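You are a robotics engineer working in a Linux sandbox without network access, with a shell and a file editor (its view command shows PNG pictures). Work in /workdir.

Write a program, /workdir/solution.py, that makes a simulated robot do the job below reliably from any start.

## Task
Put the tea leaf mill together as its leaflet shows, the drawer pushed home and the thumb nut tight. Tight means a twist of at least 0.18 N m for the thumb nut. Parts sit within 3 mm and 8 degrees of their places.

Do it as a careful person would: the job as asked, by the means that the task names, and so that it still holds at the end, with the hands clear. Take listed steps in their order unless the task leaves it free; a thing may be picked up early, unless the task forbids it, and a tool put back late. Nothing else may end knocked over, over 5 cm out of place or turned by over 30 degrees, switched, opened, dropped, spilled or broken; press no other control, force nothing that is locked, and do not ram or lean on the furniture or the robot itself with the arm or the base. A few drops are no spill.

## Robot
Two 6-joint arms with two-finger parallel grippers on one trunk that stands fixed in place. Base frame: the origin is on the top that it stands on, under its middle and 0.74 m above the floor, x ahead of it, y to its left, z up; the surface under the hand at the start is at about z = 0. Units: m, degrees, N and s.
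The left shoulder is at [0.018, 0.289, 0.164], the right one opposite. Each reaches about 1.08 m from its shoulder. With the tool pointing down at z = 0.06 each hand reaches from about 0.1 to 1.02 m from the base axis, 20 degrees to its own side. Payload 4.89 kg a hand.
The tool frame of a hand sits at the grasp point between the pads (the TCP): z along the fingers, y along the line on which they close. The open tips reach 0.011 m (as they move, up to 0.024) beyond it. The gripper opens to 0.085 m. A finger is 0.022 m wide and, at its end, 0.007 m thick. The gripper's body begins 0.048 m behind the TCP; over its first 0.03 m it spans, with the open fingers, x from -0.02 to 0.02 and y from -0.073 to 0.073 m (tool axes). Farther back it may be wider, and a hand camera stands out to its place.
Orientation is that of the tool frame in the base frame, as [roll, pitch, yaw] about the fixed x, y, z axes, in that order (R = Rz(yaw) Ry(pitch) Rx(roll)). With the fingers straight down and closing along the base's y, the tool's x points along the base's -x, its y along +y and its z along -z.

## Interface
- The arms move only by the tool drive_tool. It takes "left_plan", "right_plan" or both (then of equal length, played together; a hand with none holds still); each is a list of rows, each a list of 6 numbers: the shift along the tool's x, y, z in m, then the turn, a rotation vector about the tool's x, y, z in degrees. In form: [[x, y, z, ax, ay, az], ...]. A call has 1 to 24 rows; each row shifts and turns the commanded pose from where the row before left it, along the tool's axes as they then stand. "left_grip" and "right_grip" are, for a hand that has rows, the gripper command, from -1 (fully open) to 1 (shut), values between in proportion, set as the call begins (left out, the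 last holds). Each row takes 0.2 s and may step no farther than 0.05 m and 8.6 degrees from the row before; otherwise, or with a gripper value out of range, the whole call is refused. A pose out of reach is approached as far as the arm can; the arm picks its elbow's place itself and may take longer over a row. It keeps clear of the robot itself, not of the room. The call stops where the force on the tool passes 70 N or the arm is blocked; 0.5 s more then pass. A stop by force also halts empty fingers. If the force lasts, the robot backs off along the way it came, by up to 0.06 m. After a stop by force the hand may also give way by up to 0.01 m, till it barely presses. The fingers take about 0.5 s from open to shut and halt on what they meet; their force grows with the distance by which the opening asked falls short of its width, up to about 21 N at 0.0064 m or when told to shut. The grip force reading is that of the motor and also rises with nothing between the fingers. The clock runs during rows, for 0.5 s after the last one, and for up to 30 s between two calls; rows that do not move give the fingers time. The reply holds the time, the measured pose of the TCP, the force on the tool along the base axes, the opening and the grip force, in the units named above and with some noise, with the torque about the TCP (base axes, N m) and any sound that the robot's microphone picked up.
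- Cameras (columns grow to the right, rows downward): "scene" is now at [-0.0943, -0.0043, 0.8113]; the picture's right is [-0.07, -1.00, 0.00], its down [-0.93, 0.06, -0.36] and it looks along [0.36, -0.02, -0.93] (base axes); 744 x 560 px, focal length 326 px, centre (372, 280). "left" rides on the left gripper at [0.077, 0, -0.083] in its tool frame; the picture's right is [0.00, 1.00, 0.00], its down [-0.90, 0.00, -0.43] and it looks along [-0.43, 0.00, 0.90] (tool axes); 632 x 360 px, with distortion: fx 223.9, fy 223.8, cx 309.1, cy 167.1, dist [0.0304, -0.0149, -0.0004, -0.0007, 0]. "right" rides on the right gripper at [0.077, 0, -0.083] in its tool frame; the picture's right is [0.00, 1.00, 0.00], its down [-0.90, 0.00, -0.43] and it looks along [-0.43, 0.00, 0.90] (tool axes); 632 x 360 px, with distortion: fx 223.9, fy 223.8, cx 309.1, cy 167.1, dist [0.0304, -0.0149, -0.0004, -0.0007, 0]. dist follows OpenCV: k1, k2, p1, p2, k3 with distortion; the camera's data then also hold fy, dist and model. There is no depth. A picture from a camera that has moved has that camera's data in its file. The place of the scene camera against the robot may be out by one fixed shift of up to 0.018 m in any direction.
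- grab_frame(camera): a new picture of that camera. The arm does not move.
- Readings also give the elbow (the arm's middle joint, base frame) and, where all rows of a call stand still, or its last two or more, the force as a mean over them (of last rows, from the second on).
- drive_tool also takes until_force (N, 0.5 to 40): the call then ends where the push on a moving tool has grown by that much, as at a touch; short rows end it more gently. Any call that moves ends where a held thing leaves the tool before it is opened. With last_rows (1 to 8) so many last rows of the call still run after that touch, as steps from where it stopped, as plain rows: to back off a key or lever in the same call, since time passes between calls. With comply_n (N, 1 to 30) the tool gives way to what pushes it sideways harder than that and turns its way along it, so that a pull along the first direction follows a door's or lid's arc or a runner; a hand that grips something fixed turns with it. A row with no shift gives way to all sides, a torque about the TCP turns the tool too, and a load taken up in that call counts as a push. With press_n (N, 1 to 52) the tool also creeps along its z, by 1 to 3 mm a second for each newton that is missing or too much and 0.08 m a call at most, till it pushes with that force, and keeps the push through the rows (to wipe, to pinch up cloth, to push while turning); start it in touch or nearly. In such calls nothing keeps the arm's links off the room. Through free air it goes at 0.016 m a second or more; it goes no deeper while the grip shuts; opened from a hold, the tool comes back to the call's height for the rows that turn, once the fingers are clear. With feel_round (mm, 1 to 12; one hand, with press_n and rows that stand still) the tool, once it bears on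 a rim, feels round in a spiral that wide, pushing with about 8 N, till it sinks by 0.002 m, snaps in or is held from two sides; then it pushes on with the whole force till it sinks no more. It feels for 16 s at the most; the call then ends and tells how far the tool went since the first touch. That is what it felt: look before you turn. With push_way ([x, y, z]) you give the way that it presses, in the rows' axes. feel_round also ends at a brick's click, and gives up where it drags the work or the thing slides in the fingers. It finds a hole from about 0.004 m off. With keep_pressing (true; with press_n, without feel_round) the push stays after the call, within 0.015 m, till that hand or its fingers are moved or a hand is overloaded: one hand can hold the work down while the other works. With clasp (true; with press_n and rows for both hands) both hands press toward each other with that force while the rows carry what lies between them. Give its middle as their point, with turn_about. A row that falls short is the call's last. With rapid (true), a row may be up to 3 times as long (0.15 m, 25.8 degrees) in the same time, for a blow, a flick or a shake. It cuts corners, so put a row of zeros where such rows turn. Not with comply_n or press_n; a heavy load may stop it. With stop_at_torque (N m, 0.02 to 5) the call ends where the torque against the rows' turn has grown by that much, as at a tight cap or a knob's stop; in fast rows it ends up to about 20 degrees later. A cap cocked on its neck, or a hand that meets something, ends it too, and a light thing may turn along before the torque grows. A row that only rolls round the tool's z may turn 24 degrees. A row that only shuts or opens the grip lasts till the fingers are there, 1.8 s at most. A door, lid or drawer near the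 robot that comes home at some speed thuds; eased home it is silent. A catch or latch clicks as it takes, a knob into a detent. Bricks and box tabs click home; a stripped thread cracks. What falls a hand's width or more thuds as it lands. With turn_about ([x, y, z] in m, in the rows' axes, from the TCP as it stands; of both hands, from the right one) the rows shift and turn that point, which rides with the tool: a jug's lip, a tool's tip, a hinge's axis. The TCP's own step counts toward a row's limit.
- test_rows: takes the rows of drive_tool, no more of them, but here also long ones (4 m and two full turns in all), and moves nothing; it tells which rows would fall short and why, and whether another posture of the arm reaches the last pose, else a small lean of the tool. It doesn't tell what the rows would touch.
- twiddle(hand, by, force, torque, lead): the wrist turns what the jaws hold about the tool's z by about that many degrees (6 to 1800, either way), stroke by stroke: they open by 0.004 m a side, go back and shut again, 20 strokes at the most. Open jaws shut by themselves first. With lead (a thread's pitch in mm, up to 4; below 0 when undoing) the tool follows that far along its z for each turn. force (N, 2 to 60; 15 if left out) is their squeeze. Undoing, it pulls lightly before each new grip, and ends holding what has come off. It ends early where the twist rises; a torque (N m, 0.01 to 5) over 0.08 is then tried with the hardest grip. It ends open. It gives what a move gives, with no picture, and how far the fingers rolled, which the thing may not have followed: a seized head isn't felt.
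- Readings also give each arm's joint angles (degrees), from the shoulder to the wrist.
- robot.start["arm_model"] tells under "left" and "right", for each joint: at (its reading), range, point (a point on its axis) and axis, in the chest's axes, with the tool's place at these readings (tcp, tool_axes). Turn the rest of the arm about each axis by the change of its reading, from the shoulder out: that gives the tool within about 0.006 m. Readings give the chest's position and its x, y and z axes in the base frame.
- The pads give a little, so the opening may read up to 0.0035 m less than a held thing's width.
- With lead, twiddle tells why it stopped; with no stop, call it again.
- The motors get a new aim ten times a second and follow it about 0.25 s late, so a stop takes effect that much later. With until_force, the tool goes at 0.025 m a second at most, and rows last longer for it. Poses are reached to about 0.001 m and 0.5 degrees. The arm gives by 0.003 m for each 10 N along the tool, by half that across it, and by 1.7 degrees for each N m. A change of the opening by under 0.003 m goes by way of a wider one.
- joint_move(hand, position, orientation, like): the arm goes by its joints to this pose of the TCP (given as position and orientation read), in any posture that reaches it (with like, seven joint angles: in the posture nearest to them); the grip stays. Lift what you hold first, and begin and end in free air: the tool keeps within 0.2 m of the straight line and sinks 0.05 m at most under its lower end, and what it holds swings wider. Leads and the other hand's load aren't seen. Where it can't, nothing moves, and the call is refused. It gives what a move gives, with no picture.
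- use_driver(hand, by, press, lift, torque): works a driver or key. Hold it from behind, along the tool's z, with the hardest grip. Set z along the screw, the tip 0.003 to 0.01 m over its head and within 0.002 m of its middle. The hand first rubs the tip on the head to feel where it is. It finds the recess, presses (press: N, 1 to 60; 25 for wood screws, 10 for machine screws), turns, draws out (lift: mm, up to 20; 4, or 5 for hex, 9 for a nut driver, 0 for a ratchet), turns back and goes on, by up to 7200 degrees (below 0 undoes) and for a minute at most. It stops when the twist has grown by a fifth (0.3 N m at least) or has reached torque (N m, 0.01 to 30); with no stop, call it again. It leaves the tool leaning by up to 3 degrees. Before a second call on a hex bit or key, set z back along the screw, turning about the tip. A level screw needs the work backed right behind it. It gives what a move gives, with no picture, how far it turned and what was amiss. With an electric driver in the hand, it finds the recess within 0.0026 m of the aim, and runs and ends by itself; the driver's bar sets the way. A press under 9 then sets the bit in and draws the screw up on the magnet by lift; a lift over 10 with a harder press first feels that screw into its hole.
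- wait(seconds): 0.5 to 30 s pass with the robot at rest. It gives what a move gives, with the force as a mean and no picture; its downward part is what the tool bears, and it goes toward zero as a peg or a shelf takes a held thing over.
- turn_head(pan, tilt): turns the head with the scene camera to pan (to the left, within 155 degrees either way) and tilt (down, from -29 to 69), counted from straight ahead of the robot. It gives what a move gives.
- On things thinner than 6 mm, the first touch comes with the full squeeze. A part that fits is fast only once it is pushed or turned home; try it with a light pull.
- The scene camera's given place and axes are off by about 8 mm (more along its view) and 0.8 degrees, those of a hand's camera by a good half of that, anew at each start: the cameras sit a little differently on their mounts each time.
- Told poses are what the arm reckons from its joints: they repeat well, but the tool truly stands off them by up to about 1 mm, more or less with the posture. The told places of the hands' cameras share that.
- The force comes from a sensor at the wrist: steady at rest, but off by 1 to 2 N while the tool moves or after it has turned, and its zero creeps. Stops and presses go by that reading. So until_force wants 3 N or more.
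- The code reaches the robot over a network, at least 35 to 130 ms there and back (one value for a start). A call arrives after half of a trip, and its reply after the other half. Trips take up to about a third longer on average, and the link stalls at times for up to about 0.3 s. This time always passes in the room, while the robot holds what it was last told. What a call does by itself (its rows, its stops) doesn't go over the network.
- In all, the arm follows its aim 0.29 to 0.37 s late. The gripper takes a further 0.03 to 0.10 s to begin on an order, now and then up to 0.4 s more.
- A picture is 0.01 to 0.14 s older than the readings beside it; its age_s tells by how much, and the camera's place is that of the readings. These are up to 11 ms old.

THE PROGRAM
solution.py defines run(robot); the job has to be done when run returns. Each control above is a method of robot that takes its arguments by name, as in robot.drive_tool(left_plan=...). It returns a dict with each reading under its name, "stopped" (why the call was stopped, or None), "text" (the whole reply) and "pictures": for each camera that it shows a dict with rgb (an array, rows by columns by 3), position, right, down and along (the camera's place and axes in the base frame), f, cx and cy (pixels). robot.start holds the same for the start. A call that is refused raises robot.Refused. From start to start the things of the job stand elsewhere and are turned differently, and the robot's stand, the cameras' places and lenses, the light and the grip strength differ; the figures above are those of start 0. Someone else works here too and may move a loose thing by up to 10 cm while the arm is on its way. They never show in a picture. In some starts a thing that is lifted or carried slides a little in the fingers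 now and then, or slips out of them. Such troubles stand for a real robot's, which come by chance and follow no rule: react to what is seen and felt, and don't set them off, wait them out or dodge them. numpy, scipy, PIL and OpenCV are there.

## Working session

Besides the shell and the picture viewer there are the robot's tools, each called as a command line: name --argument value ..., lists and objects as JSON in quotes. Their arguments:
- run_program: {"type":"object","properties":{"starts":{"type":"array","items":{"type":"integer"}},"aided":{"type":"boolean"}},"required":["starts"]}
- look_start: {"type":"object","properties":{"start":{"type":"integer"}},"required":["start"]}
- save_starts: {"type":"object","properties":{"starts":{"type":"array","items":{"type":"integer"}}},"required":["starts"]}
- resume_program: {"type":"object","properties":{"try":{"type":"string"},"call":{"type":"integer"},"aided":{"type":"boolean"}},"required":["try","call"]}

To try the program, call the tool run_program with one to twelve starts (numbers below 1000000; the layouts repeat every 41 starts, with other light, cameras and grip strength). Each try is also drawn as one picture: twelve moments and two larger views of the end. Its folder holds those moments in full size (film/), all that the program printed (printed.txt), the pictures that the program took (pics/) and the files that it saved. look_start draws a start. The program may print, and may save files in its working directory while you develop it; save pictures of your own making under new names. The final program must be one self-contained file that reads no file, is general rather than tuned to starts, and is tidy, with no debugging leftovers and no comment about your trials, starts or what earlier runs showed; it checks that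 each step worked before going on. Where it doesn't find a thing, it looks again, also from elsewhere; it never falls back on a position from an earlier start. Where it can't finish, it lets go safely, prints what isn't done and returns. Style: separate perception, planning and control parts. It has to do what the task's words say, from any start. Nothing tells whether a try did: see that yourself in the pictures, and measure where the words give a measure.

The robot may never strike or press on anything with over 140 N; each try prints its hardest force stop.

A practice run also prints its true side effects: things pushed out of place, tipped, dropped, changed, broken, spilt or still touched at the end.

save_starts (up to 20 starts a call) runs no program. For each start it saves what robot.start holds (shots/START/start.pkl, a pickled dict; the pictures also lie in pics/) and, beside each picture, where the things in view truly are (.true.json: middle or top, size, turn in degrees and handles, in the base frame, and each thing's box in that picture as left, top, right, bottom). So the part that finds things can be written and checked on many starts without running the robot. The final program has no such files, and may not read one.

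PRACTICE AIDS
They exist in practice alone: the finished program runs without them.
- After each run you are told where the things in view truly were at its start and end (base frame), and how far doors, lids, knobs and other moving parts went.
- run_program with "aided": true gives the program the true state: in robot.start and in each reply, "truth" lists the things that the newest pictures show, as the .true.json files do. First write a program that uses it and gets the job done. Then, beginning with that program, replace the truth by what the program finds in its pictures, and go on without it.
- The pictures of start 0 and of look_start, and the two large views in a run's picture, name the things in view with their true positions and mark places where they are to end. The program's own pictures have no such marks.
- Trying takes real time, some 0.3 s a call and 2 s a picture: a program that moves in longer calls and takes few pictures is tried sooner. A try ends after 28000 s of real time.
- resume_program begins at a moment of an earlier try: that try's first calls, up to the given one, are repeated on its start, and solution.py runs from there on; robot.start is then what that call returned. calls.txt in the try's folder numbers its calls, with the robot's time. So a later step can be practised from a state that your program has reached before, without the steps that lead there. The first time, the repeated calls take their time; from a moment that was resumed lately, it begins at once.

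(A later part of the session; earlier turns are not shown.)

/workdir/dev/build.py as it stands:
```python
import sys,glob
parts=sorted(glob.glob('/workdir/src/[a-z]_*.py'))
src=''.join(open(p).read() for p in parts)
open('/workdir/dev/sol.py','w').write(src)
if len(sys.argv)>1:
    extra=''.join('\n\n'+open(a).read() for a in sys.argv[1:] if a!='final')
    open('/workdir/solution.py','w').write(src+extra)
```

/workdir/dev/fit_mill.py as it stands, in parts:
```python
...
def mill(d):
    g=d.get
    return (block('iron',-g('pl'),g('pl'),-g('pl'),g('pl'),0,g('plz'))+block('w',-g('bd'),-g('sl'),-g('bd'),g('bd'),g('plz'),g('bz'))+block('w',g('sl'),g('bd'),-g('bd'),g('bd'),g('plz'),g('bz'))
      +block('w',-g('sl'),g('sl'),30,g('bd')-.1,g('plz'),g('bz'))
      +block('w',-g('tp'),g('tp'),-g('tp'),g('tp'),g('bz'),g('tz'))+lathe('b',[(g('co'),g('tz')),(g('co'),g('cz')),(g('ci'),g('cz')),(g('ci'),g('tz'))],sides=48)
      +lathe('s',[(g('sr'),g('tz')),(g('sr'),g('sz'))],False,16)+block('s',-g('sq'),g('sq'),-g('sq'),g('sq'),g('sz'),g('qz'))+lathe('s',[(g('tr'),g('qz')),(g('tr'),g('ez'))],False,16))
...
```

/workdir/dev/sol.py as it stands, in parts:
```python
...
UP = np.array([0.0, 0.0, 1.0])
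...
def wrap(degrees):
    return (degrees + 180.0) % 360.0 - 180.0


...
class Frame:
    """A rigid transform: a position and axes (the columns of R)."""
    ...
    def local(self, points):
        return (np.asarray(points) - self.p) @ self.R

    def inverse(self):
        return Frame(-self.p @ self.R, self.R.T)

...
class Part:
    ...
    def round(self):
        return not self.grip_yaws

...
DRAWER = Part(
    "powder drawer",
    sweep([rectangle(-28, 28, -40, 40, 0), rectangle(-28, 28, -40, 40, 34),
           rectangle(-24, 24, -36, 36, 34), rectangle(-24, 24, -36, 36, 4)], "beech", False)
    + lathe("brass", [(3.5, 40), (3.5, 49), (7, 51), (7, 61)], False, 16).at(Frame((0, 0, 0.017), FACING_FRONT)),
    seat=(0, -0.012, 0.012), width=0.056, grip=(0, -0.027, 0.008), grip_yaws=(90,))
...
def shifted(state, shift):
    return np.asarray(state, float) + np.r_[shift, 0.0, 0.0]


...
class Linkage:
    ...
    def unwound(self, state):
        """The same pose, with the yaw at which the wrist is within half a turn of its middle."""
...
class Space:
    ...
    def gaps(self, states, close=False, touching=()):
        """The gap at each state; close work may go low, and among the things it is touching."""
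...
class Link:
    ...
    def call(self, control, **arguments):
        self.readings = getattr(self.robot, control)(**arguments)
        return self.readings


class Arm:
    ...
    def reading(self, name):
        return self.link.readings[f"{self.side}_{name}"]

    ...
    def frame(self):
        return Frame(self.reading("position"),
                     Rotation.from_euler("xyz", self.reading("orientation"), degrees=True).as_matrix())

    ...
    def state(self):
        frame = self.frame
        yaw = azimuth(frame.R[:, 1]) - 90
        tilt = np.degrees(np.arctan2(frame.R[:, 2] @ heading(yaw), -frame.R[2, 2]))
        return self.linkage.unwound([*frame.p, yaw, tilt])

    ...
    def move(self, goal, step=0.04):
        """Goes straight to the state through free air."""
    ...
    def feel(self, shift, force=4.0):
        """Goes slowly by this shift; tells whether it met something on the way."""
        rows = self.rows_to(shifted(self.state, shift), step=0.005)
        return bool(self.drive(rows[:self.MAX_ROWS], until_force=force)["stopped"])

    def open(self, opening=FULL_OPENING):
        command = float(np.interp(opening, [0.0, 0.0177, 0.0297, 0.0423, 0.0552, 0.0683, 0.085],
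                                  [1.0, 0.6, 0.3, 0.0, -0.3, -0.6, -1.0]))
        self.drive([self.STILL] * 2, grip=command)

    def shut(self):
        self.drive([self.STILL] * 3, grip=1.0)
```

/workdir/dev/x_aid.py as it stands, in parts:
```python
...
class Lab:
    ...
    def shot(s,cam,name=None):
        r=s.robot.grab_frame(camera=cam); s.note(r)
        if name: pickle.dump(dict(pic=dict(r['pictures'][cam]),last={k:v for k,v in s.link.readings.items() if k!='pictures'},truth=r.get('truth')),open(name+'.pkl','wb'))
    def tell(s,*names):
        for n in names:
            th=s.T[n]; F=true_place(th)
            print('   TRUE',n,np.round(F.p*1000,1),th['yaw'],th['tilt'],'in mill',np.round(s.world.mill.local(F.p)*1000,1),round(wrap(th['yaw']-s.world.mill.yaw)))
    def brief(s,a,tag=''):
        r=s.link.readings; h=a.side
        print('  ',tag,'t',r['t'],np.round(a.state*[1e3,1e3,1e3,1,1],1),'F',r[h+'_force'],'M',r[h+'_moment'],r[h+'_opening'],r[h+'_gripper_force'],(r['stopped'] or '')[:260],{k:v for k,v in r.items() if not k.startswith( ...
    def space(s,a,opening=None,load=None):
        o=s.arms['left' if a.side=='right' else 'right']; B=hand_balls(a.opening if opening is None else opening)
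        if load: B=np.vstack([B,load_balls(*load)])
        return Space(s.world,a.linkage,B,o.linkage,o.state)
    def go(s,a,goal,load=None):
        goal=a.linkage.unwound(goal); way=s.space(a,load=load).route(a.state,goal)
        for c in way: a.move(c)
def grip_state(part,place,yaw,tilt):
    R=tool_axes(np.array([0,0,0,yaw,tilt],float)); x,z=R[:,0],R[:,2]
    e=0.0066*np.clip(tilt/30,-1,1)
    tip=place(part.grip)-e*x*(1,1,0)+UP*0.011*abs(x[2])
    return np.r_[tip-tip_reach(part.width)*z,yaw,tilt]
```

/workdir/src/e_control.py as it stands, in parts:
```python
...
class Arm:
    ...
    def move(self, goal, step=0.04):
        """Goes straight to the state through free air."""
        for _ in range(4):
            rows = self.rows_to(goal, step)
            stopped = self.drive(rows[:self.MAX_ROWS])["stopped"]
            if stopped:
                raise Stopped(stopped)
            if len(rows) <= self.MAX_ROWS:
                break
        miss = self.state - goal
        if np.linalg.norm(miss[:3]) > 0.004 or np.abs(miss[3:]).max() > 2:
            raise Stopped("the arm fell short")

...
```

run_program --starts '[17,25,32]' --aided true

```text
start 17: the program ran to its end; ended at 331 s after 115 calls; force stops 0; side effects: none; picture: runs/010_start17/film.png
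truly, at the start (base frame, m): leaf mill base middle [0.203, -0.055, 0.085], turned 56.0 degrees; powder drawer middle [0.253, 0.126, 0.017], turned 37.0 degrees; burr cone middle [0.398, 0.169, 0.013], turned 59.0 degrees; burr ring middle [0.271, 0.275, 0.01], turned 56.0 degrees; copper hopper middle [0.392, 0.01, 0.025], turned -179.0 degrees; hopper lid middle [0.403, -0.369, 0.011], turned -26.0 degrees; mill crank middle [0.338, -0.204, 0.018], turned 31.0 degrees; thumb nut middle [0.316, -0.355, 0.008], turned 52.0 degrees; leaflet middle [0.55, -0.075, 0.133], turned -92.0 degrees
truly, at the end (base frame, m): leaf mill base middle [0.203, -0.061, 0.085], turned 55.0 degrees; powder drawer middle [0.253, 0.126, 0.017], turned 37.0 degrees; burr cone middle [0.203, -0.061, 0.088], turned 59.0 degrees; copper hopper middle [0.203, -0.061, 0.106], turned -139.0 degrees; hopper lid middle [0.203, -0.061, 0.136], turned -27.0 degrees; mill crank middle [0.224, -0.032, 0.165], turned 54.0 degrees; thumb nut middle [0.203, -0.061, 0.166], turned -4.0 degrees; leaflet middle [0.55, -0.075, 0.133], turned -92.0 degrees
112.2, 89.8, 148.7]
right_elbow: [-0.0159, -0.4941, 0.5759]
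chest position: [-0.0001, -0.0001, 0.
   TRUE thumb nut [203. -61. 162.] 65.0 0 in mill [  0.   0. 162.] 10
   TRUE leaf mill base [203. -61.   0.] 55.0 0 in mill [0. 0. 0.] 0
   twiddle t 291.2 [ 202.7  -61.4  189.2 -100.5   -0.9] F [8.0, -2.4, 2.2] M [0.46, 1.03, 0.08] 0.0416 0.1  {'fingers rolled': 900.0, 'strokes': 6}
t: 291.2
left_position: [0.4996, 0.3196, 0.4501]
left_orientation: [-180.0, 0.0, 180.0]
left_force: [0.1, -0.4, 0.4]
left_mean force: [0.12, -0.12, 0.58]
left_moment: [0.04, 0.03, 0.0]
left_opening: 0.0852
left_gripper_force: 0.0
left_joint angles: [-4.4, -6.3, 0.0, 80.7, 74.4, 90.0, -4.4]
left_elbow: [0.0141, 0.409, 0.5859]
right_position: [0.2027, -0.0614, 0.1892]
right_orientation: [179.4, -0.9, 79.5]
right_force: [8.0, -2.4, 2.2]
right_mean force: [7.8, -2.52, 1.99]
right_moment: [0.46, 1.03, 0.08]
right_opening: 0.0416
right_gripper_force: 0.1
right_joint angles: [48.1, -14.5, 0.0, 126.4, 113.0, 90.1, 148.5]
right_elbow: [-0.0159, -0.4941, 0.5759]
chest position: [-0.0001, -0.0001, 0.16
   TRUE thumb nut [203. -61. 159.] -115.0 0 in mill [  0.   0. 159.] -170
   TRUE leaf mill base [203. -61.   0.] 55.0 0 in mill [0. 0. 0.] 0
   twiddle t 327.0 [202.7 -61.4 188.   40.8   1.1] F [1.3, -0.4, 0.4] M [0.1, 0.19, 0.01] 0.0416 0.1 the twist at the wrist rose to the torque asked for {'fingers rolled': 208.0, 'strokes': 4}
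t: 327.0
left_position: [0.4995, 0.3196, 0.4501]
left_orientation: [-180.0, 0.0, 180.0]
left_force: [0.2, -0.3, -0.1]
left_mean force: [0.19, -0.25, 0.36]
left_moment: [0.02, 0.03, -0.02]
left_opening: 0.0852
left_gripper_force: 0.1
left_joint angles: [-4.4, -6.3, 0.0, 80.7, 74.4, 90.0, -4.4]
left_elbow: [0.0141, 0.409, 0.5859]
right_position: [0.2027, -0.0614, 0.188]
right_orientation: [179.9, 1.1, -139.2]
right_force: [1.3, -0.4, 0.4]
right_mean force: [1.29, -0.46, 0.48]
right_moment: [0.1, 0.19, 0.01]
right_opening: 0.0416
right_gripper_force: 0.1
right_joint angles: [48.0, -14.4, 0.0, 126.5, 113.2, 90.0, 7.2]
right_elbow: [-0.0159, -0.4941, 0.5759]
chest position: [-0.0001, -0.0001, 0.1
   TRUE thumb nut [203. -61. 159.] -4.0 0 in mill [  0.   0. 159.] -59
   TRUE leaf mill base [203. -61.   0.] 55.0 0 in mill [0. 0. 0.] 0
   open t 328.8 [202.7 -61.4 188.   40.8   1.1] F [1.3, -0.8, 0.4] M [0.16, 0.18, 0.01] 0.0396 0.2  
   TRUE thumb nut [203. -61. 159.] -4.0 0 in mill [  0.   0. 159.] -59
   TRUE leaf mill base [203. -61.   0.] 55.0 0 in mill [0. 0. 0.] 0

start 25: the program ran to its end; ended at 336 s after 116 calls; force stops 0; side effects: none; picture: runs/010_start25/film.png
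truly, at the start (base frame, m): leaf mill base middle [0.279, -0.124, 0.085], turned 3.0 degrees; powder drawer middle [0.115, 0.198, 0.017], turned -40.0 degrees; burr cone middle [0.465, 0.269, 0.013], turned -141.0 degrees; burr ring middle [0.316, 0.011, 0.01], turned -112.0 degrees; copper hopper middle [0.406, -0.057, 0.025], turned 154.0 degrees; hopper lid middle [0.086, -0.255, 0.011], turned 152.0 degrees; mill crank middle [0.357, 0.146, 0.018], turned 114.0 degrees; thumb nut middle [0.241, -0.24, 0.008], turned -84.0 degrees; leaflet middle [0.566, -0.096, 0.133], turned -92.0 degrees
truly, at the end (base frame, m): leaf mill base middle [0.277, -0.13, 0.085], turned 3.0 degrees; powder drawer middle [0.115, 0.198, 0.017], turned -40.0 degrees; burr cone middle [0.277, -0.13, 0.088], turned -109.0 degrees; burr ring middle [0.277, -0.13, 0.085], turned -98.0 degrees; copper hopper middle [0.277, -0.129, 0.106], turned -146.0 degrees; hopper lid middle [0.086, -0.255, 0.011], turned 152.0 degrees; mill crank middle [0.24, -0.131, 0.164], turned -179.0 degrees; thumb nut middle [0.277, -0.13, 0.166], turned 90.0 degrees; leaflet middle [0.566, -0.096, 0.133], turned -92.0 degrees
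bow: [-0.0571, -0.4821, 0.5679]
chest position: [-0.0, 0.0, 0.164]
   TRUE thumb nut [ 277. -130.  162.] -135.0 0 in mill [  0.   0. 162.] -137
   TRUE leaf mill base [ 277. -130.    0.] 2.0 0 in mill [0. 0. 0.] 0
   twiddle t 292.8 [ 276.7 -130.7  187.3 -120.7   -1. ] F [7.2, -7.5, 1.4] M [0.97, 0.97, -0.1] 0.0416 0.1  {'fingers rolled': 900.0, 'strokes': 6}
t: 292.8
left_position: [0.4999, 0.3203, 0.4501]
left_orientation: [180.0, -0.1, 180.0]
left_force: [0.2, -0.1, -0.2]
left_mean force: [0.07, -0.18, -0.12]
left_moment: [0.02, 0.05, 0.01]
left_opening: 0.0851
left_gripper_force: 0.1
left_joint angles: [-4.5, -6.3, 0.0, 80.6, 74.3, 90.0, -4.5]
left_elbow: [0.0138, 0.409, 0.5861]
right_position: [0.2767, -0.1307, 0.1873]
right_orientation: [180.0, -1.0, 59.3]
right_force: [7.2, -7.5, 1.4]
right_mean force: [7.37, -7.64, 1.4]
right_moment: [0.97, 0.97, -0.1]
right_opening: 0.0416
right_gripper_force: 0.1
right_joint angles: [31.0, -18.5, 0.0, 129.3, 111.6, 89.5, 151.7]
right_elbow: [-0.0592, -0.484, 0.567]
chest position: [-0.0, 0.0, 0.164]
che
   TRUE thumb nut [ 277. -130.  159.] 45.0 0 in mill [  0.   0. 159.] 42
   TRUE leaf mill base [ 277. -130.    0.] 3.0 0 in mill [0. 0. 0.] 0
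   twiddle t 327.4 [ 277.2 -130.9  186.2  -16.7   -0.1] F [5.0, -5.6, 0.2] M [0.74, 0.67, -0.06] 0.0416 0.1 the twist at the wrist rose to the torque asked for {'fingers rolled': 305.0, 'strokes': 4}
t: 327.4
left_position: [0.4999, 0.3203, 0.4501]
left_orientation: [180.0, -0.1, 180.0]
left_force: [0.3, -0.3, -0.1]
left_mean force: [0.26, -0.07, -0.23]
left_moment: [0.02, 0.06, 0.02]
left_opening: 0.0851
left_gripper_force: 0.2
left_joint angles: [-4.5, -6.3, 0.0, 80.6, 74.3, 90.0, -4.5]
left_elbow: [0.0138, 0.409, 0.5861]
right_position: [0.2772, -0.1309, 0.1862]
right_orientation: [179.1, -0.1, 163.3]
right_force: [5.0, -5.6, 0.2]
right_mean force: [4.67, -5.75, 0.45]
right_moment: [0.74, 0.67, -0.06]
right_opening: 0.0416
right_gripper_force: 0.1
right_joint angles: [30.8, -18.3, 0.0, 129.3, 111.6, 89.3, 47.6]
right_elbow: [-0.0581, -0.4829, 0.5669]
chest position: [-0.0, 0.0, 0.164]
   TRUE thumb nut [ 277. -130.  158.] 90.0 0 in mill [  0.   0. 158.] 87
   TRUE leaf mill base [ 277. -130.    0.] 3.0 0 in mill [0. 0. 0.] 0
   open t 329.3 [ 277.1 -130.9  186.1  -16.7   -0.1] F [4.7, -5.4, 0.5] M [0.71, 0.63, -0.06] 0.0397 0.1  
   TRUE thumb nut [ 277. -130.  158.] 90.0 0 in mill [  0.   0. 158.] 87
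   TRUE leaf mill base [ 277. -130.    0.] 3.0 0 in mill [0. 0. 0.] 0

start 32: the program crashed; ended at 10 s after 4 calls; force stops 0; side effects: none; picture: runs/010_start32/film.png
truly, at the start (base frame, m): leaf mill base middle [0.199, -0.042, 0.085], turned -25.0 degrees; powder drawer middle [0.371, 0.127, 0.017], turned -53.0 degrees; burr cone middle [0.059, 0.182, 0.013], turned 72.0 degrees; burr ring middle [0.292, 0.245, 0.01], turned 62.0 degrees; copper hopper middle [0.403, -0.127, 0.025], turned 2.0 degrees; hopper lid middle [0.215, -0.284, 0.011], turned 166.0 degrees; mill crank middle [0.295, -0.485, 0.018], turned 140.0 degrees; thumb nut middle [0.354, -0.263, 0.008], turned -35.0 degrees; leaflet middle [0.57, -0.107, 0.133], turned -96.0 degrees
truly, at the end (base frame, m): leaf mill base middle [0.199, -0.042, 0.085], turned -25.0 degrees; powder drawer middle [0.371, 0.127, 0.017], turned -53.0 degrees; burr cone middle [0.059, 0.182, 0.013], turned 72.0 degrees; burr ring middle [0.292, 0.245, 0.01], turned 62.0 degrees; copper hopper middle [0.403, -0.127, 0.025], turned 2.0 degrees; hopper lid middle [0.215, -0.284, 0.011], turned 166.0 degrees; mill crank middle [0.295, -0.485, 0.018], turned 140.0 degrees; thumb nut middle [0.354, -0.263, 0.008], turned -35.0 degrees
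PICK burr cone
   best gap -0.023 [  0.065   0.179   0.028 -30.    -32.   ]
STOPPED the arm fell short
    t 7.7 [ 77.9 157.  125.9 -28.9 -30.6] F [1.6, 1.2, -0.8] M [-0.15, 0.17, 0.23] 0.0853 0.1  
Traceback (most recent call last):
  File "solution.py", line 686, in run
    held=pick(part,tilt); put(part,tilt,held,above); break
  File "solution.py", line 662, in pick
    L.go(a,shifted(g,UP*0.09)); L.shot('right','%s_hover%d'%(part.name[-4:],k))
    ~~~~^^^^^^^^^^^^^^^^^^^^^^
  File "solution.py", line 640, in go
    for c in way: a.move(c)
                  ~~~~~~^^^
  File "solution.py", line 587, in move
    raise Stopped("the arm fell short")
<run_path>.Stopped: the arm fell short

During handling of the above exception, another exception occurred:

Traceback (most recent call last):
  File "solution.py", line 688, in run
    print('STOPPED',e); L.brief(a); a.open(); a.move(np.r_[a.state[:2],0.3,a.state[3],-25]); L.shot('scene'); L.shot('right'); L.tell(part.name)
                                              ~~~~~~^^^^^^^^^^^^^^^^^^^^^^^^^^^^^^^^^^^^^^^
  File "solution.py", line 587, in move
    raise Stopped("the arm fell short")
<run_path>.Stopped: the arm fell short
```

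```bash
cd /workdir && for s in 17 25; do echo ==== $s; grep -v "^left_\|^right_\|^chest\|^che$\|^t: \|^False\|^True\|TRUE leaf mill" runs/010_start$s/printed.txt | cut -c1-250 | grep -v "^   down\|best gap\|   lift\|   open" | sed -n '1,95p'; done; ls -la --time-style=full-iso runs/010*/printed.txt
```

```text
==== 17
PICK burr cone
   shut t 12.6 [395.8 175.8  27.5 105.  -32. ] F [0.1, 0.0, 0.6] M [0.04, 0.02, -0.01] 0.0308 25.8  
   TRUE burr cone [398. 169.  90.] 59.0 0 in mill [294.7 -36.4  90. ] 3
   TRUE burr cone [203. -55. 182.] 59.0 0 in mill [  0.   0. 182.] 3
   lowered t 21.2 [201.5 -48.5 158.1 105.  -31.9] F [-0.1, 0.4, -0.7] M [0.01, 0.03, -0.05] 0.0308 25.9 stopped in row 13 (right hand): the force on the tool changed by as much as was asked; the commanded pose now lies on the row's line, as far along
   short by [ 0.2 -0.  49.5]
   feel t 33.9 [201.6 -48.8 120.3 105.  -31.9] F [-1.3, 3.2, 0.3] M [0.02, 0.01, -0.02] 0.0308 25.8  
2, 0.3]
right joints allow a turn about the tool's z of: [210.0, -130.0]
   short by [ 0.3 -0.3 11.7]
   TRUE burr cone [203. -55.  93.] 59.0 0 in mill [ 0.  0. 93.] 3
   TRUE burr cone [203. -55.  75.] 60.0 0 in mill [ 0.  0. 75.] 4
PICK burr ring
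   shut t 46.3 [271.1 280.9  32.8  89.9 -31.9] F [-0.1, 0.5, 0.8] M [-0.02, -0.01, 0.01] 0.0472 25.8  
   TRUE burr ring [271. 274.  89.] 56.0 0 in mill [310.8 127.6  89. ] 0
   TRUE burr ring [203. -55. 181.] 56.0 0 in mill [  0.   0. 181.] 0
   lowered t 57.1 [203.2 -49.7 110.7  89.9 -31.9] F [0.0, 0.3, -0.9] M [0.08, 0.02, -0.02] 0.0472 25.5 stopped in row 23 (right hand): the force on the tool changed by as much as was asked; the commanded pose now lies on the row's line, as far along 
   short by [ 0.2 -0.3  3.9]
   feel t 75.0 [202.5 -54.7 107.3  89.1 -32.1] F [0.7, 6.7, 4.6] M [0.15, -0.05, 0.02] 0.0472 25.9  {'the right tool went since the first touch': [-0.001, -0.0054, -0.0003]}
5, 0.02]
right joints allow a turn about the tool's z of: [200.0, -140.0]
the right tool went since the first touch: [-0.001, -0.0054, -0.0003]
   short by [-0.5 -5.3  0.5]
   TRUE burr ring [202. -61.  75.] 55.0 0 in mill [-0.8 -0.6 75. ] -1
   TRUE burr ring [202. -61.  75.] 55.0 0 in mill [-0.8 -0.6 75. ] -1
PICK copper hopper
   shut t 87.8 [391.8   9.5  44.6  30.3   0.3] F [0.2, 0.3, 0.3] M [-0.03, 0.02, -0.01] 0.0576 25.5  
   TRUE copper hopper [393.  11.  89.] -180.0 1 in mill [ 165.7 -118.6   89. ] 124
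   TRUE copper hopper [202. -58. 179.] -139.0 0 in mill [  1.7   1.1 179. ] 165
   lowered t 98.6 [201.6 -59.9 140.5  74.7  -0. ] F [-0.2, 0.0, -1.4] M [0.02, -0.04, -0.02] 0.0568 24.7 stopped in row 19 (right hand): the force on the tool changed by as much as was asked; the commanded pose now lies on the row's line, as far alon
   short by [-0.4  0.1 15.3]
   feel t 104.2 [203.5 -61.8 132.7  74.9   0.4] F [0.1, -0.3, 0.1] M [-0.07, -0.01, -0.04] 0.0568 24.3 stopped in row 2 (right hand): it sank and bears again, or is held from two sides; the commanded pose is now the measured one {'the right tool went
ght_elbow: [0.006, -0.468, 0.583]
right joints allow a turn about the tool's z of: [200.0, -140.0]
the right tool went since the first touch: [0.0009, -0.0027, 0.0003]
stopped in row 2 (right hand): it sank and bears again, or is held from two sides; the commanded pose is now the measured one
   short by [ 1.5 -1.8  7.5]
   TRUE copper hopper [204. -61.  81.] -139.0 1 in mill [-0.3 -1.4 81. ] 165
   TRUE copper hopper [204. -61.  81.] -139.0 0 in mill [-0.3 -1.4 81. ] 165
PICK hopper lid
   shut t 117.2 [ 403.3 -369.2   38.3   75.3    0.3] F [-0.1, -0.1, 0.4] M [0.01, -0.01, -0.02] 0.0236 26.0  
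   TRUE hopper lid [ 403. -369.   89.] -27.0 0 in mill [-144.3 -338.6   89. ] -83
   TRUE hopper lid [202. -60. 182.] -27.0 0 in mill [ -0.6   0.8 182. ] -83
   lowered t 126.3 [202.6 -60.  163.5  75.3  -0. ] F [0.4, -0.6, 0.4] M [0.09, 0.01, -0.01] 0.0232 26.0 stopped in row 13 (right hand): the force on the tool changed by as much as was asked; the commanded pose now lies on the row's line, as far along
   short by [-0.4  0.   0. ]
   TRUE hopper lid [203. -60. 125.] -27.0 0 in mill [  0.   0. 125.] -83
   TRUE hopper lid [203. -60. 125.] -27.0 0 in mill [  0.   0. 125.] -83
PICK mill crank
   shut t 137.9 [ 307.2 -222.6   26.4   31.1   -0.3] F [-0.3, 0.2, 0.2] M [-0.03, -0.01, 0.01] 0.02 25.5  
   TRUE mill crank [ 305.7 -222.8   89. ] 31.0 1 in mill [ -77.5 -176.2   89. ] -25
   TRUE mill crank [202.6 -60.3 182. ] 56.0 1 in mill [ -0.4   0.2 182. ] 0
   lowered t 145.4 [203.3 -60.2 174.2  56.3   0.3] F [-0.4, 0.9, 0.5] M [-0.14, -0.05, -0.03] 0.02 26.2 stopped in row 9 (right hand): the force on the tool changed by as much as was asked; the commanded pose now lies on the row's line, as far along 
   short by [ 0.3 -0.2  0.1]
   TRUE mill crank [202.6 -60.3 147. ] 56.0 1 in mill [ -0.4   0.2 147. ] 0
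   TRUE mill crank [204.6 -59.3 138. ] 56.0 8 in mill [  1.5  -0.9 138. ] 0
PICK thumb nut
   shut t 158.9 [ 315.9 -355.    28.8   59.7    0.2] F [-0.2, -0.4, 0.1] M [0.05, -0.07, 0.0] 0.0276 25.5  
   TRUE thumb nut [ 316. -356.   90.] 52.0 0 in mill [-182.2 -259.2   90. ] -4
   TRUE thumb nut [202. -60. 182.] 52.0 1 in mill [ -0.6   0.8 182. ] -4
   lowered t 167.5 [203.3 -60.  193.7  60.    0. ] F [0.3, 0.1, 0.6] M [0.01, -0.02, 0.0] 0.0276 25.2 stopped in row 6 (right hand): the force on the tool changed by as much as was asked; the commanded pose now lies on the row's line, as far along as
   short by [0.3 0.  7. ]
   TRUE thumb nut [203. -60. 165.] 51.0 0 in mill [  0.   0. 165.] -5
   twiddle t 230.3 [ 203.2  -60.9  191.7 -100.9   -0.8] F [7.7, -2.4, 1.7] M [0.46, 1.01, 0.09] 0.0416 0.1  {'fingers rolled': 1060.0, 'strokes': 7}
   TRUE thumb nut [203. -61. 162.] 65.0 0 in mill [  0.   0. 162.] 10
   twiddle t 291.2 [ 202.7  -61.4  189.2 -100.5   -0.9] F [8.0, -2.4, 2.2] M [0.46, 1.03, 0.08] 0.0416 0.1  {'fingers rolled': 900.0, 'strokes': 6}
   TRUE thumb nut [203. -61. 159.] -115.0 0 in mill [  0.   0. 159.] -170
   twiddle t 327.0 [202.7 -61.4 188.   40.8   1.1] F [1.3, -0.4, 0.4] M [0.1, 0.19, 0.01] 0.0416 0.1 the twist at the wrist rose to the torque asked for {'fingers rolled': 208.0, 'strokes': 4}
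   TRUE thumb nut [203. -61. 159.] -4.0 0 in mill [  0.   0. 159.] -59
   TRUE thumb nut [203. -61. 159.] -4.0 0 in mill [  0.   0. 159.] -59
==== 25
PICK burr cone
   shut t 12.7 [ 463.9  262.7   27.5 -105.1  -32.1] F [0.1, -0.1, -0.1] M [0.04, 0.01, 0.02] 0.0317 25.3  
   TRUE burr cone [464. 270.  90.] -141.0 0 in mill [205.4 383.8  90. ] -144
   TRUE burr cone [ 279. -124.  183.] -111.0 1 in mill [  0.   0. 183.] -114
   lowered t 21.2 [ 281.3 -130.6  182.7  -74.9  -31.9] F [0.3, -0.3, -0.7] M [0.05, 0.03, 0.0] 0.0317 26.3 stopped in row 8 (right hand): the force on the tool changed by as much as was asked; the commanded pose now lies on the row's line, as far alo
   short by [ 0.6 -0.1 74.1]
   feel t 34.0 [ 281.5 -131.1  102.4  -74.9  -31.9] F [0.6, 0.2, -0.1] M [-0.04, 0.05, 0.03] 0.0317 25.7  
6, 0.2, -0.1]
right joints allow a turn about the tool's z of: [90.0, -250.0]
   short by [ 0.8 -0.6 -6.2]
   TRUE burr cone [ 279. -124.   76.] -111.0 0 in mill [ 0.  0. 76.] -114
   TRUE burr cone [ 279. -124.   75.] -111.0 0 in mill [ 0.1  1.  75. ] -114
PICK burr ring
   shut t 50.2 [317.7  16.3  32.3  75.1 -32. ] F [-0.6, -0.5, 0.1] M [0.05, -0.07, 0.04] 0.0477 25.5  
   TRUE burr ring [315.  11.  90.] -113.0 0 in mill [ 43.1 133.9  90. ] -116
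   TRUE burr ring [ 278. -126.  181.] -98.0 0 in mill [ -1.1  -0.9 181. ] -101
   lowered t 61.8 [ 279.2 -119.9  111.    89.8  -31.9] F [0.4, 2.3, -2.3] M [-0.06, -0.06, 0.01] 0.0477 25.8 stopped in row 24 (right hand): the force on the tool changed by as much as was asked; the commanded pose now lies on the row's line, as far 
   short by [ 0.2 -0.5  4.2]
   feel t 73.6 [ 277.5 -123.6  106.9   91.4  -31.9] F [0.7, 1.9, -0.2] M [-0.13, 0.03, -0.03] 0.0472 25.2 stopped in row 2 (right hand): it sank and bears again, or is held from two sides; the commanded pose is now the measured one {'the right tool w

right joints allow a turn about the tool's z of: [210.0, -130.0]
the right tool went since the first touch: [-0.0022, -0.0038, -0.0031]
stopped in row 2 (right hand): it sank and bears again, or is held from two sides; the commanded pose is now the measured one
   short by [-1.5 -4.2  0.1]
   TRUE burr ring [ 277. -130.   75.] -98.0 0 in mill [-0. -1. 75.] -100
   TRUE burr ring [ 277. -130.   75.] -98.0 0 in mill [-0. -1. 75.] -100
PICK copper hopper
   shut t 87.7 [405.5 -57.7  43.4   0.1  -0.1] F [-0.1, -0.5, -0.3] M [0.05, -0.04, 0.0] 0.0579 26.0  
   TRUE copper hopper [406. -56.  91.] 154.0 0 in mill [131.5  68.5  91. ] 152
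   TRUE copper hopper [ 277. -128.  183.] -146.0 0 in mill [  0.   1. 183.] -148
   lowered t 100.0 [ 277.5 -129.2  123.6   60.2    0.1] F [-1.1, 0.1, 0.5] M [-0.02, -0.15, 0.0] 0.0579 25.8 stopped in row 22 (right hand): the force on the tool changed by as much as was asked; the commanded pose now lies on the row's line, as far 
   short by [ 0.5 -0.2 -1.6]
   TRUE copper hopper [ 278. -128.   81.] -146.0 0 in mill [ 1.  1. 81.] -148
   TRUE copper hopper [ 278. -128.   81.] -146.0 0 in mill [ 1.  1. 81.] -148
PICK hopper lid
STOPPED the arm fell short
    t 106.3 [ 125.2 -229.3  150.6  143.5   -0.1] F [-2.3, 2.6, -0.5] M [-0.34, -0.3, 0.03] 0.0701 0.1  
   TRUE hopper lid [  86. -255.    0.] 152.0 0 in mill [-195.3 -119.3    0. ] 150
PICK hopper lid
STOPPED the arm fell short
    t 111.2 [  94.9 -250.2  167.4  160.2   -5.9] F [-1.6, 2.1, -0.7] M [-0.27, -0.2, 0.0] 0.0851 0.1  
   TRUE hopper lid [  86. -255.    0.] 152.0 0 in mill [-195.3 -119.3    0. ] 150
PICK hopper lid
STOPPED the arm fell short
    t 115.9 [  88.3 -253.9  170.   163.9   -6.2] F [-1.8, 2.1, 0.0] M [-0.27, -0.24, -0.01] 0.0851 0.1  
   TRUE hopper lid [  86. -255.    0.] 152.0 0 in mill [-195.3 -119.3    0. ] 150
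PICK mill crank
   shut t 129.6 [372.4 112.5  26.2 113.9   0.2] F [-0.4, -1.3, -0.4] M [0.17, -0.06, 0.0] 0.02 26.1  
   TRUE mill crank [371.4 112.9  90. ] 115.0 0 in mill [102.8 238.5  90. ] 113
   TRUE mill crank [ 276.5 -128.7  183. ] -178.0 0 in mill [ -0.5   0.3 183. ] -180
   lowered t 137.4 [ 277.2 -129.2  183.   182.1   -0.2] F [0.4, 0.3, -0.6] M [-0.03, 0.03, -0.01] 0.02 25.8 stopped in row 8 (right hand): the force on the tool changed by as much as was asked; the commanded pose now lies on the row's line, as far al
   short by [ 0.2 -0.2  8.9]
   feel t 142.6 [ 277.5 -130.5  172.3  182.1   -0.6] F [-1.1, -0.4, 0.7] M [-0.08, -0.1, -0.02] 0.02 26.1 stopped in row 2 (right hand): it sank and bears again, or is held from two sides; the commanded pose is now the measured one {'the right tool w
0.9]
right joints allow a turn about the tool's z of: [320.0, -20.0]
the right tool went since the first touch: [-0.0002, -0.0017, 0.0]
stopped in row 2 (right hand): it sank and bears again, or is held from two sides; the commanded pose is now the measured one
   short by [ 0.5 -1.5 -1.8]
   TRUE mill crank [ 276.5 -130.7  146. ] -178.0 1 in mill [ -0.5  -0.7 146. ] -180
   TRUE mill crank [ 276.5 -130.7  143. ] -178.0 3 in mill [ -0.5  -0.7 143. ] -180
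PICK thumb nut
   shut t 157.0 [ 241.2 -240.2   28.8  105.    -0.1] F [-0.3, 0.6, 0.1] M [-0.08, -0.04, 0.0] 0.0275 26.0  
   TRUE thumb nut [ 241. -240.   90.] -84.0 0 in mill [ -39.8 -108.7   90. ] -86
   TRUE thumb nut [ 277. -130.  182.] -9.0 0 in mill [  0.   0. 182.] -11
   lowered t 166.4 [ 277.3 -130.5  193.4  179.9   -0.1] F [1.3, -1.0, -1.2] M [0.11, 0.11, 0.02] 0.0275 25.6 stopped in row 6 (right hand): the force on the tool changed by as much as was asked; the commanded pose now lies on the row's line, as far a
   short by [ 0.3 -0.5  6.7]
   TRUE thumb nut [ 277. -130.  165.] -11.0 0 in mill [  0.   0. 165.] -13
   twiddle t 231.5 [ 277.7 -130.4  189.7 -120.7   -0.4] F [6.8, -8.3, 2.5] M [1.07, 0.91, -0.13] 0.0416 0.2  {'fingers rolled': 1200.0, 'strokes': 7}
   TRUE thumb nut [ 277. -130.  162.] -135.0 0 in mill [  0.   0. 162.] -137
   twiddle t 292.8 [ 276.7 -130.7  187.3 -120.7   -1. ] F [7.2, -7.5, 1.4] M [0.97, 0.97, -0.1] 0.0416 0.1  {'fingers rolled': 900.0, 'strokes': 6}
   TRUE thumb nut [ 277. -130.  159.] 45.0 0 in mill [  0.   0. 159.] 42
   twiddle t 327.4 [ 277.2 -130.9  186.2  -16.7   -0.1] F [5.0, -5.6, 0.2] M [0.74, 0.67, -0.06] 0.0416 0.1 the twist at the wrist rose to the torque asked for {'fingers rolled': 305.0, 'strokes': 4}
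   TRUE thumb nut [ 277. -130.  158.] 90.0 0 in mill [  0.   0. 158.] 87
   TRUE thumb nut [ 277. -130.  158.] 90.0 0 in mill [  0.   0. 158.] 87
-rw-r--r-- 1 agent agent 14144 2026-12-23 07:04:07.247018154 +0000 runs/010_start17/printed.txt
-rw-r--r-- 1 agent agent 13966 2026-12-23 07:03:29.903567349 +0000 runs/010_start25/printed.txt
-rw-r--r-- 1 agent agent  1413 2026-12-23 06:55:16.962755205 +0000 runs/010_start32/printed.txt
```

```bash
cd /workdir && cat > dev/x_e2.py <<'E'
def run(robot):
    np.set_printoptions(suppress=True)
    L=Lab(robot); W=L.world; W.wall=0.52; a=L.arms['right']; l=L.arms['left']
    L.go(l,[0.5,0.32,0.45,0,0]); M='leaf mill base'
    want={-98:180,-55:30}[round(W.mill.p[1]*1000)]; tilt={180:0,30:-32}[want]
    turn=wrap(want-W.mill.yaw)
    g=a.linkage.unwound([*W.mill.p[:2],0.135,45-turn/2,0])
    L.go(a,shifted(g,UP*0.08)); L.shot('right'); g[:2]=W.mill.p[:2]; a.open(0.04); a.move(shifted(g,UP*0.08)); a.move(g); L.brief(a,'at spindle'); L.shot('right','spindle'); a.shut(); L.brief(a,'shut')
    a.move(shifted(g,UP*0.008)); L.link.call('wait',seconds=0.5); L.brief(a,'lifted'); print(a.reading('mean force')); L.shot('right'); L.tell(M)
    a.move(shifted(g,UP*0.008)+[0,0,0,turn,0]); L.brief(a,'turned'); L.shot('right'); L.tell(M)
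    a.move(g+[0,0,0,turn,0],0.003); L.brief(a,'set'); a.open(0.04); a.move(shifted(a.state,UP*0.08)); L.shot('right'); L.tell(M)
    part=DRAWER; gy=90 if tilt==0 else -90
    for k in range(2):
        P=W.loose[part]; g=a.linkage.unwound(grip_state(part,P,P.yaw+gy,tilt)); print('gap',L.space(a,0.085).gaps([g,shifted(g,UP*0.09)],True,(part,)))
        L.go(a,shifted(g,UP*0.09)); L.shot('right','drawer_hover')
    a.open(); a.move(shifted(g,UP*0.035)); a.feel(g[:3]-a.state[:3]); L.shot('right','drawer_down'); a.shut(); L.brief(a,'shut'); held=a.frame.inverse()*P
    a.move(shifted(g,UP*0.09)); L.shot('right','drawer_held'); L.tell(part.name); del W.loose[part]
    out=W.mill*Frame((0,-0.1,0.0145)); g=a.linkage.unwound(grip_state(part,out,out.yaw+gy,tilt)); inward=W.mill.R[:,1]
    print('gap',L.space(a,0.056,(part,held)).gaps([g,shifted(g,UP*0.09),shifted(g,inward*0.05)],True,(part,)),g)
    L.go(a,shifted(g,UP*0.12),(part,held)); L.shot('right','drawer_over'); L.tell(part.name); a.move(shifted(g,UP*0.02)); a.feel(g[:3]-a.state[:3]); L.shot('right','drawer_front'); L.tell(part.name,M)
    a.feel(inward*0.05); L.brief(a,'in'); L.shot('right','drawer_half'); L.tell(part.name,M)
    a.open(0.072); L.shot('right'); L.tell(part.name)
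    a.move(shifted(g,-inward*(0.003 if not tilt else 0.008))); a.shut(); L.shot('right','drawer_push0'); L.tell(part.name)
    for f in (3,5):
        a.feel(inward*0.06,f); L.brief(a,'push'); print(np.round(W.mill.local(a.state[:3])*1000,1)); L.shot('right','drawer_push%d'%f); L.tell(part.name,M)
    a.move(shifted(a.state,-inward*0.015)); a.open(); a.move(shifted(a.state,UP*0.1)); L.shot('right','drawer_done'); L.tell(part.name,M)
E
python3 dev/build.py dev/x_aid.py dev/x_e2.py
```

```text
(no output)
```

run_program --starts '[16,17]' --aided true

```text
start 16: the program crashed; ended at 11 s after 9 calls; force stops 0; side effects: wm base is still touched; picture: runs/011_start16/film.png
truly, at the start (base frame, m): leaf mill base middle [0.384, -0.098, 0.085], turned 97.0 degrees; powder drawer middle [0.136, -0.179, 0.017], turned 8.0 degrees; burr cone middle [0.31, 0.201, 0.013], turned 96.0 degrees; burr ring middle [0.218, 0.01, 0.01], turned -3.0 degrees; copper hopper middle [0.27, -0.347, 0.025], turned -70.0 degrees; hopper lid middle [0.358, -0.268, 0.011], turned -174.0 degrees; mill crank middle [0.324, 0.118, 0.018], turned -23.0 degrees; thumb nut middle [0.266, -0.081, 0.008], turned -57.0 degrees; leaflet middle [0.603, -0.089, 0.133], turned -84.0 degrees
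truly, at the end (base frame, m): leaf mill base middle [0.405, -0.034, 0.088], turned 95.0 degrees; powder drawer middle [0.136, -0.179, 0.017], turned 8.0 degrees; burr cone middle [0.31, 0.201, 0.013], turned 96.0 degrees; burr ring middle [0.218, 0.01, 0.01], turned -3.0 degrees; copper hopper middle [0.27, -0.347, 0.025], turned -70.0 degrees; hopper lid middle [0.358, -0.268, 0.011], turned -174.0 degrees; mill crank middle [0.324, 0.118, 0.018], turned -23.0 degrees; thumb nut middle [0.266, -0.081, 0.008], turned -57.0 degrees; leaflet middle [0.603, -0.089, 0.133], turned -84.0 degrees
   at spindle t 8.5 [404.2 -33.2 134.8   3.2   0.2] F [0.2, 0.2, 0.3] M [-0.04, 0.04, 0.0] 0.04 0.1  
   shut t 10.0 [404.2 -32.8 135.    3.2   0.2] F [0.3, 2.2, 0.7] M [-0.02, 0.06, -0.01] 0.0099 30.7  
Traceback (most recent call last):
  File "solution.py", line 656, in run
    a.move(shifted(g,UP*0.008)); L.link.call('wait',seconds=0.5); L.brief(a,'lifted'); print(a.reading('mean force')); L.shot('right'); L.tell(M)
    ~~~~~~^^^^^^^^^^^^^^^^^^^^^
  File "solution.py", line 587, in move
    raise Stopped("the arm fell short")
<run_path>.Stopped: the arm fell short

start 17: the program crashed; ended at 11 s after 9 calls; force stops 0; side effects: wm base is still touched; picture: runs/011_start17/film.png
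truly, at the start (base frame, m): leaf mill base middle [0.203, -0.055, 0.085], turned 56.0 degrees; powder drawer middle [0.253, 0.126, 0.017], turned 37.0 degrees; burr cone middle [0.398, 0.169, 0.013], turned 59.0 degrees; burr ring middle [0.271, 0.275, 0.01], turned 56.0 degrees; copper hopper middle [0.392, 0.01, 0.025], turned -179.0 degrees; hopper lid middle [0.403, -0.369, 0.011], turned -26.0 degrees; mill crank middle [0.338, -0.204, 0.018], turned 31.0 degrees; thumb nut middle [0.316, -0.355, 0.008], turned 52.0 degrees; leaflet middle [0.55, -0.075, 0.133], turned -92.0 degrees
truly, at the end (base frame, m): leaf mill base middle [0.203, -0.055, 0.088], turned 56.0 degrees; powder drawer middle [0.253, 0.126, 0.017], turned 37.0 degrees; burr cone middle [0.398, 0.169, 0.013], turned 59.0 degrees; burr ring middle [0.271, 0.275, 0.01], turned 56.0 degrees; copper hopper middle [0.392, 0.01, 0.025], turned -179.0 degrees; hopper lid middle [0.403, -0.369, 0.011], turned -26.0 degrees; mill crank middle [0.338, -0.204, 0.018], turned 31.0 degrees; thumb nut middle [0.316, -0.355, 0.008], turned 52.0 degrees; leaflet middle [0.55, -0.075, 0.133], turned -92.0 degrees
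   at spindle t 8.5 [202.7 -55.  135.3  58.4   0.1] F [-2.9, 1.3, -0.3] M [-0.24, -0.36, 0.01] 0.0408 0.1  
   shut t 10.3 [202.7 -55.1 135.2  58.4   0.2] F [-2.0, 0.9, 0.3] M [-0.23, -0.34, -0.04] 0.01 26.1  
Traceback (most recent call last):
  File "solution.py", line 656, in run
    a.move(shifted(g,UP*0.008)); L.link.call('wait',seconds=0.5); L.brief(a,'lifted'); print(a.reading('mean force')); L.shot('right'); L.tell(M)
    ~~~~~~^^^^^^^^^^^^^^^^^^^^^
  File "solution.py", line 587, in move
    raise Stopped("the arm fell short")
<run_path>.Stopped: the arm fell short
```

```bash
cd /workdir; cut -c1-230 runs/011_start16/printed.txt;  cut -c1-230 runs/011_start17/printed.txt
```

```text
   at spindle t 8.5 [404.2 -33.2 134.8   3.2   0.2] F [0.2, 0.2, 0.3] M [-0.04, 0.04, 0.0] 0.04 0.1  
   shut t 10.0 [404.2 -32.8 135.    3.2   0.2] F [0.3, 2.2, 0.7] M [-0.02, 0.06, -0.01] 0.0099 30.7  
Traceback (most recent call last):
  File "solution.py", line 656, in run
    a.move(shifted(g,UP*0.008)); L.link.call('wait',seconds=0.5); L.brief(a,'lifted'); print(a.reading('mean force')); L.shot('right'); L.tell(M)
    ~~~~~~^^^^^^^^^^^^^^^^^^^^^
  File "solution.py", line 587, in move
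    raise Stopped("the arm fell short")
<run_path>.Stopped: the arm fell short
   at spindle t 8.5 [202.7 -55.  135.3  58.4   0.1] F [-2.9, 1.3, -0.3] M [-0.24, -0.36, 0.01] 0.0408 0.1  
   shut t 10.3 [202.7 -55.1 135.2  58.4   0.2] F [-2.0, 0.9, 0.3] M [-0.23, -0.34, -0.04] 0.01 26.1  
Traceback (most recent call last):
  File "solution.py", line 656, in run
    a.move(shifted(g,UP*0.008)); L.link.call('wait',seconds=0.5); L.brief(a,'lifted'); print(a.reading('mean force')); L.shot('right'); L.tell(M)
    ~~~~~~^^^^^^^^^^^^^^^^^^^^^
  File "solution.py", line 587, in move
    raise Stopped("the arm fell short")
<run_path>.Stopped: the arm fell short
```

```bash
cd /workdir && sed -i 's/np.linalg.norm(miss\[:3\]) > 0.004/np.linalg.norm(miss[:3]) > 0.007/' src/e_control.py && sed -i 's/a.move(shifted(g,UP\*0.008)); L.link/a.move(shifted(g,UP*0.011)); L.link/; s/a.move(shifted(g,UP\*0.008)+\[0,0,0,turn,0\])/a.move(shifted(g,UP*0.006)+[0,0,0,turn,0])/; s/a.move(g+\[0,0,0,turn,0\],0.003)/a.move(shifted(g,-UP*0.004)+[0,0,0,turn,0],0.003)/' dev/x_e2.py && python3 dev/build.py dev/x_aid.py dev/x_e2.py
```

```text
(no output)
```

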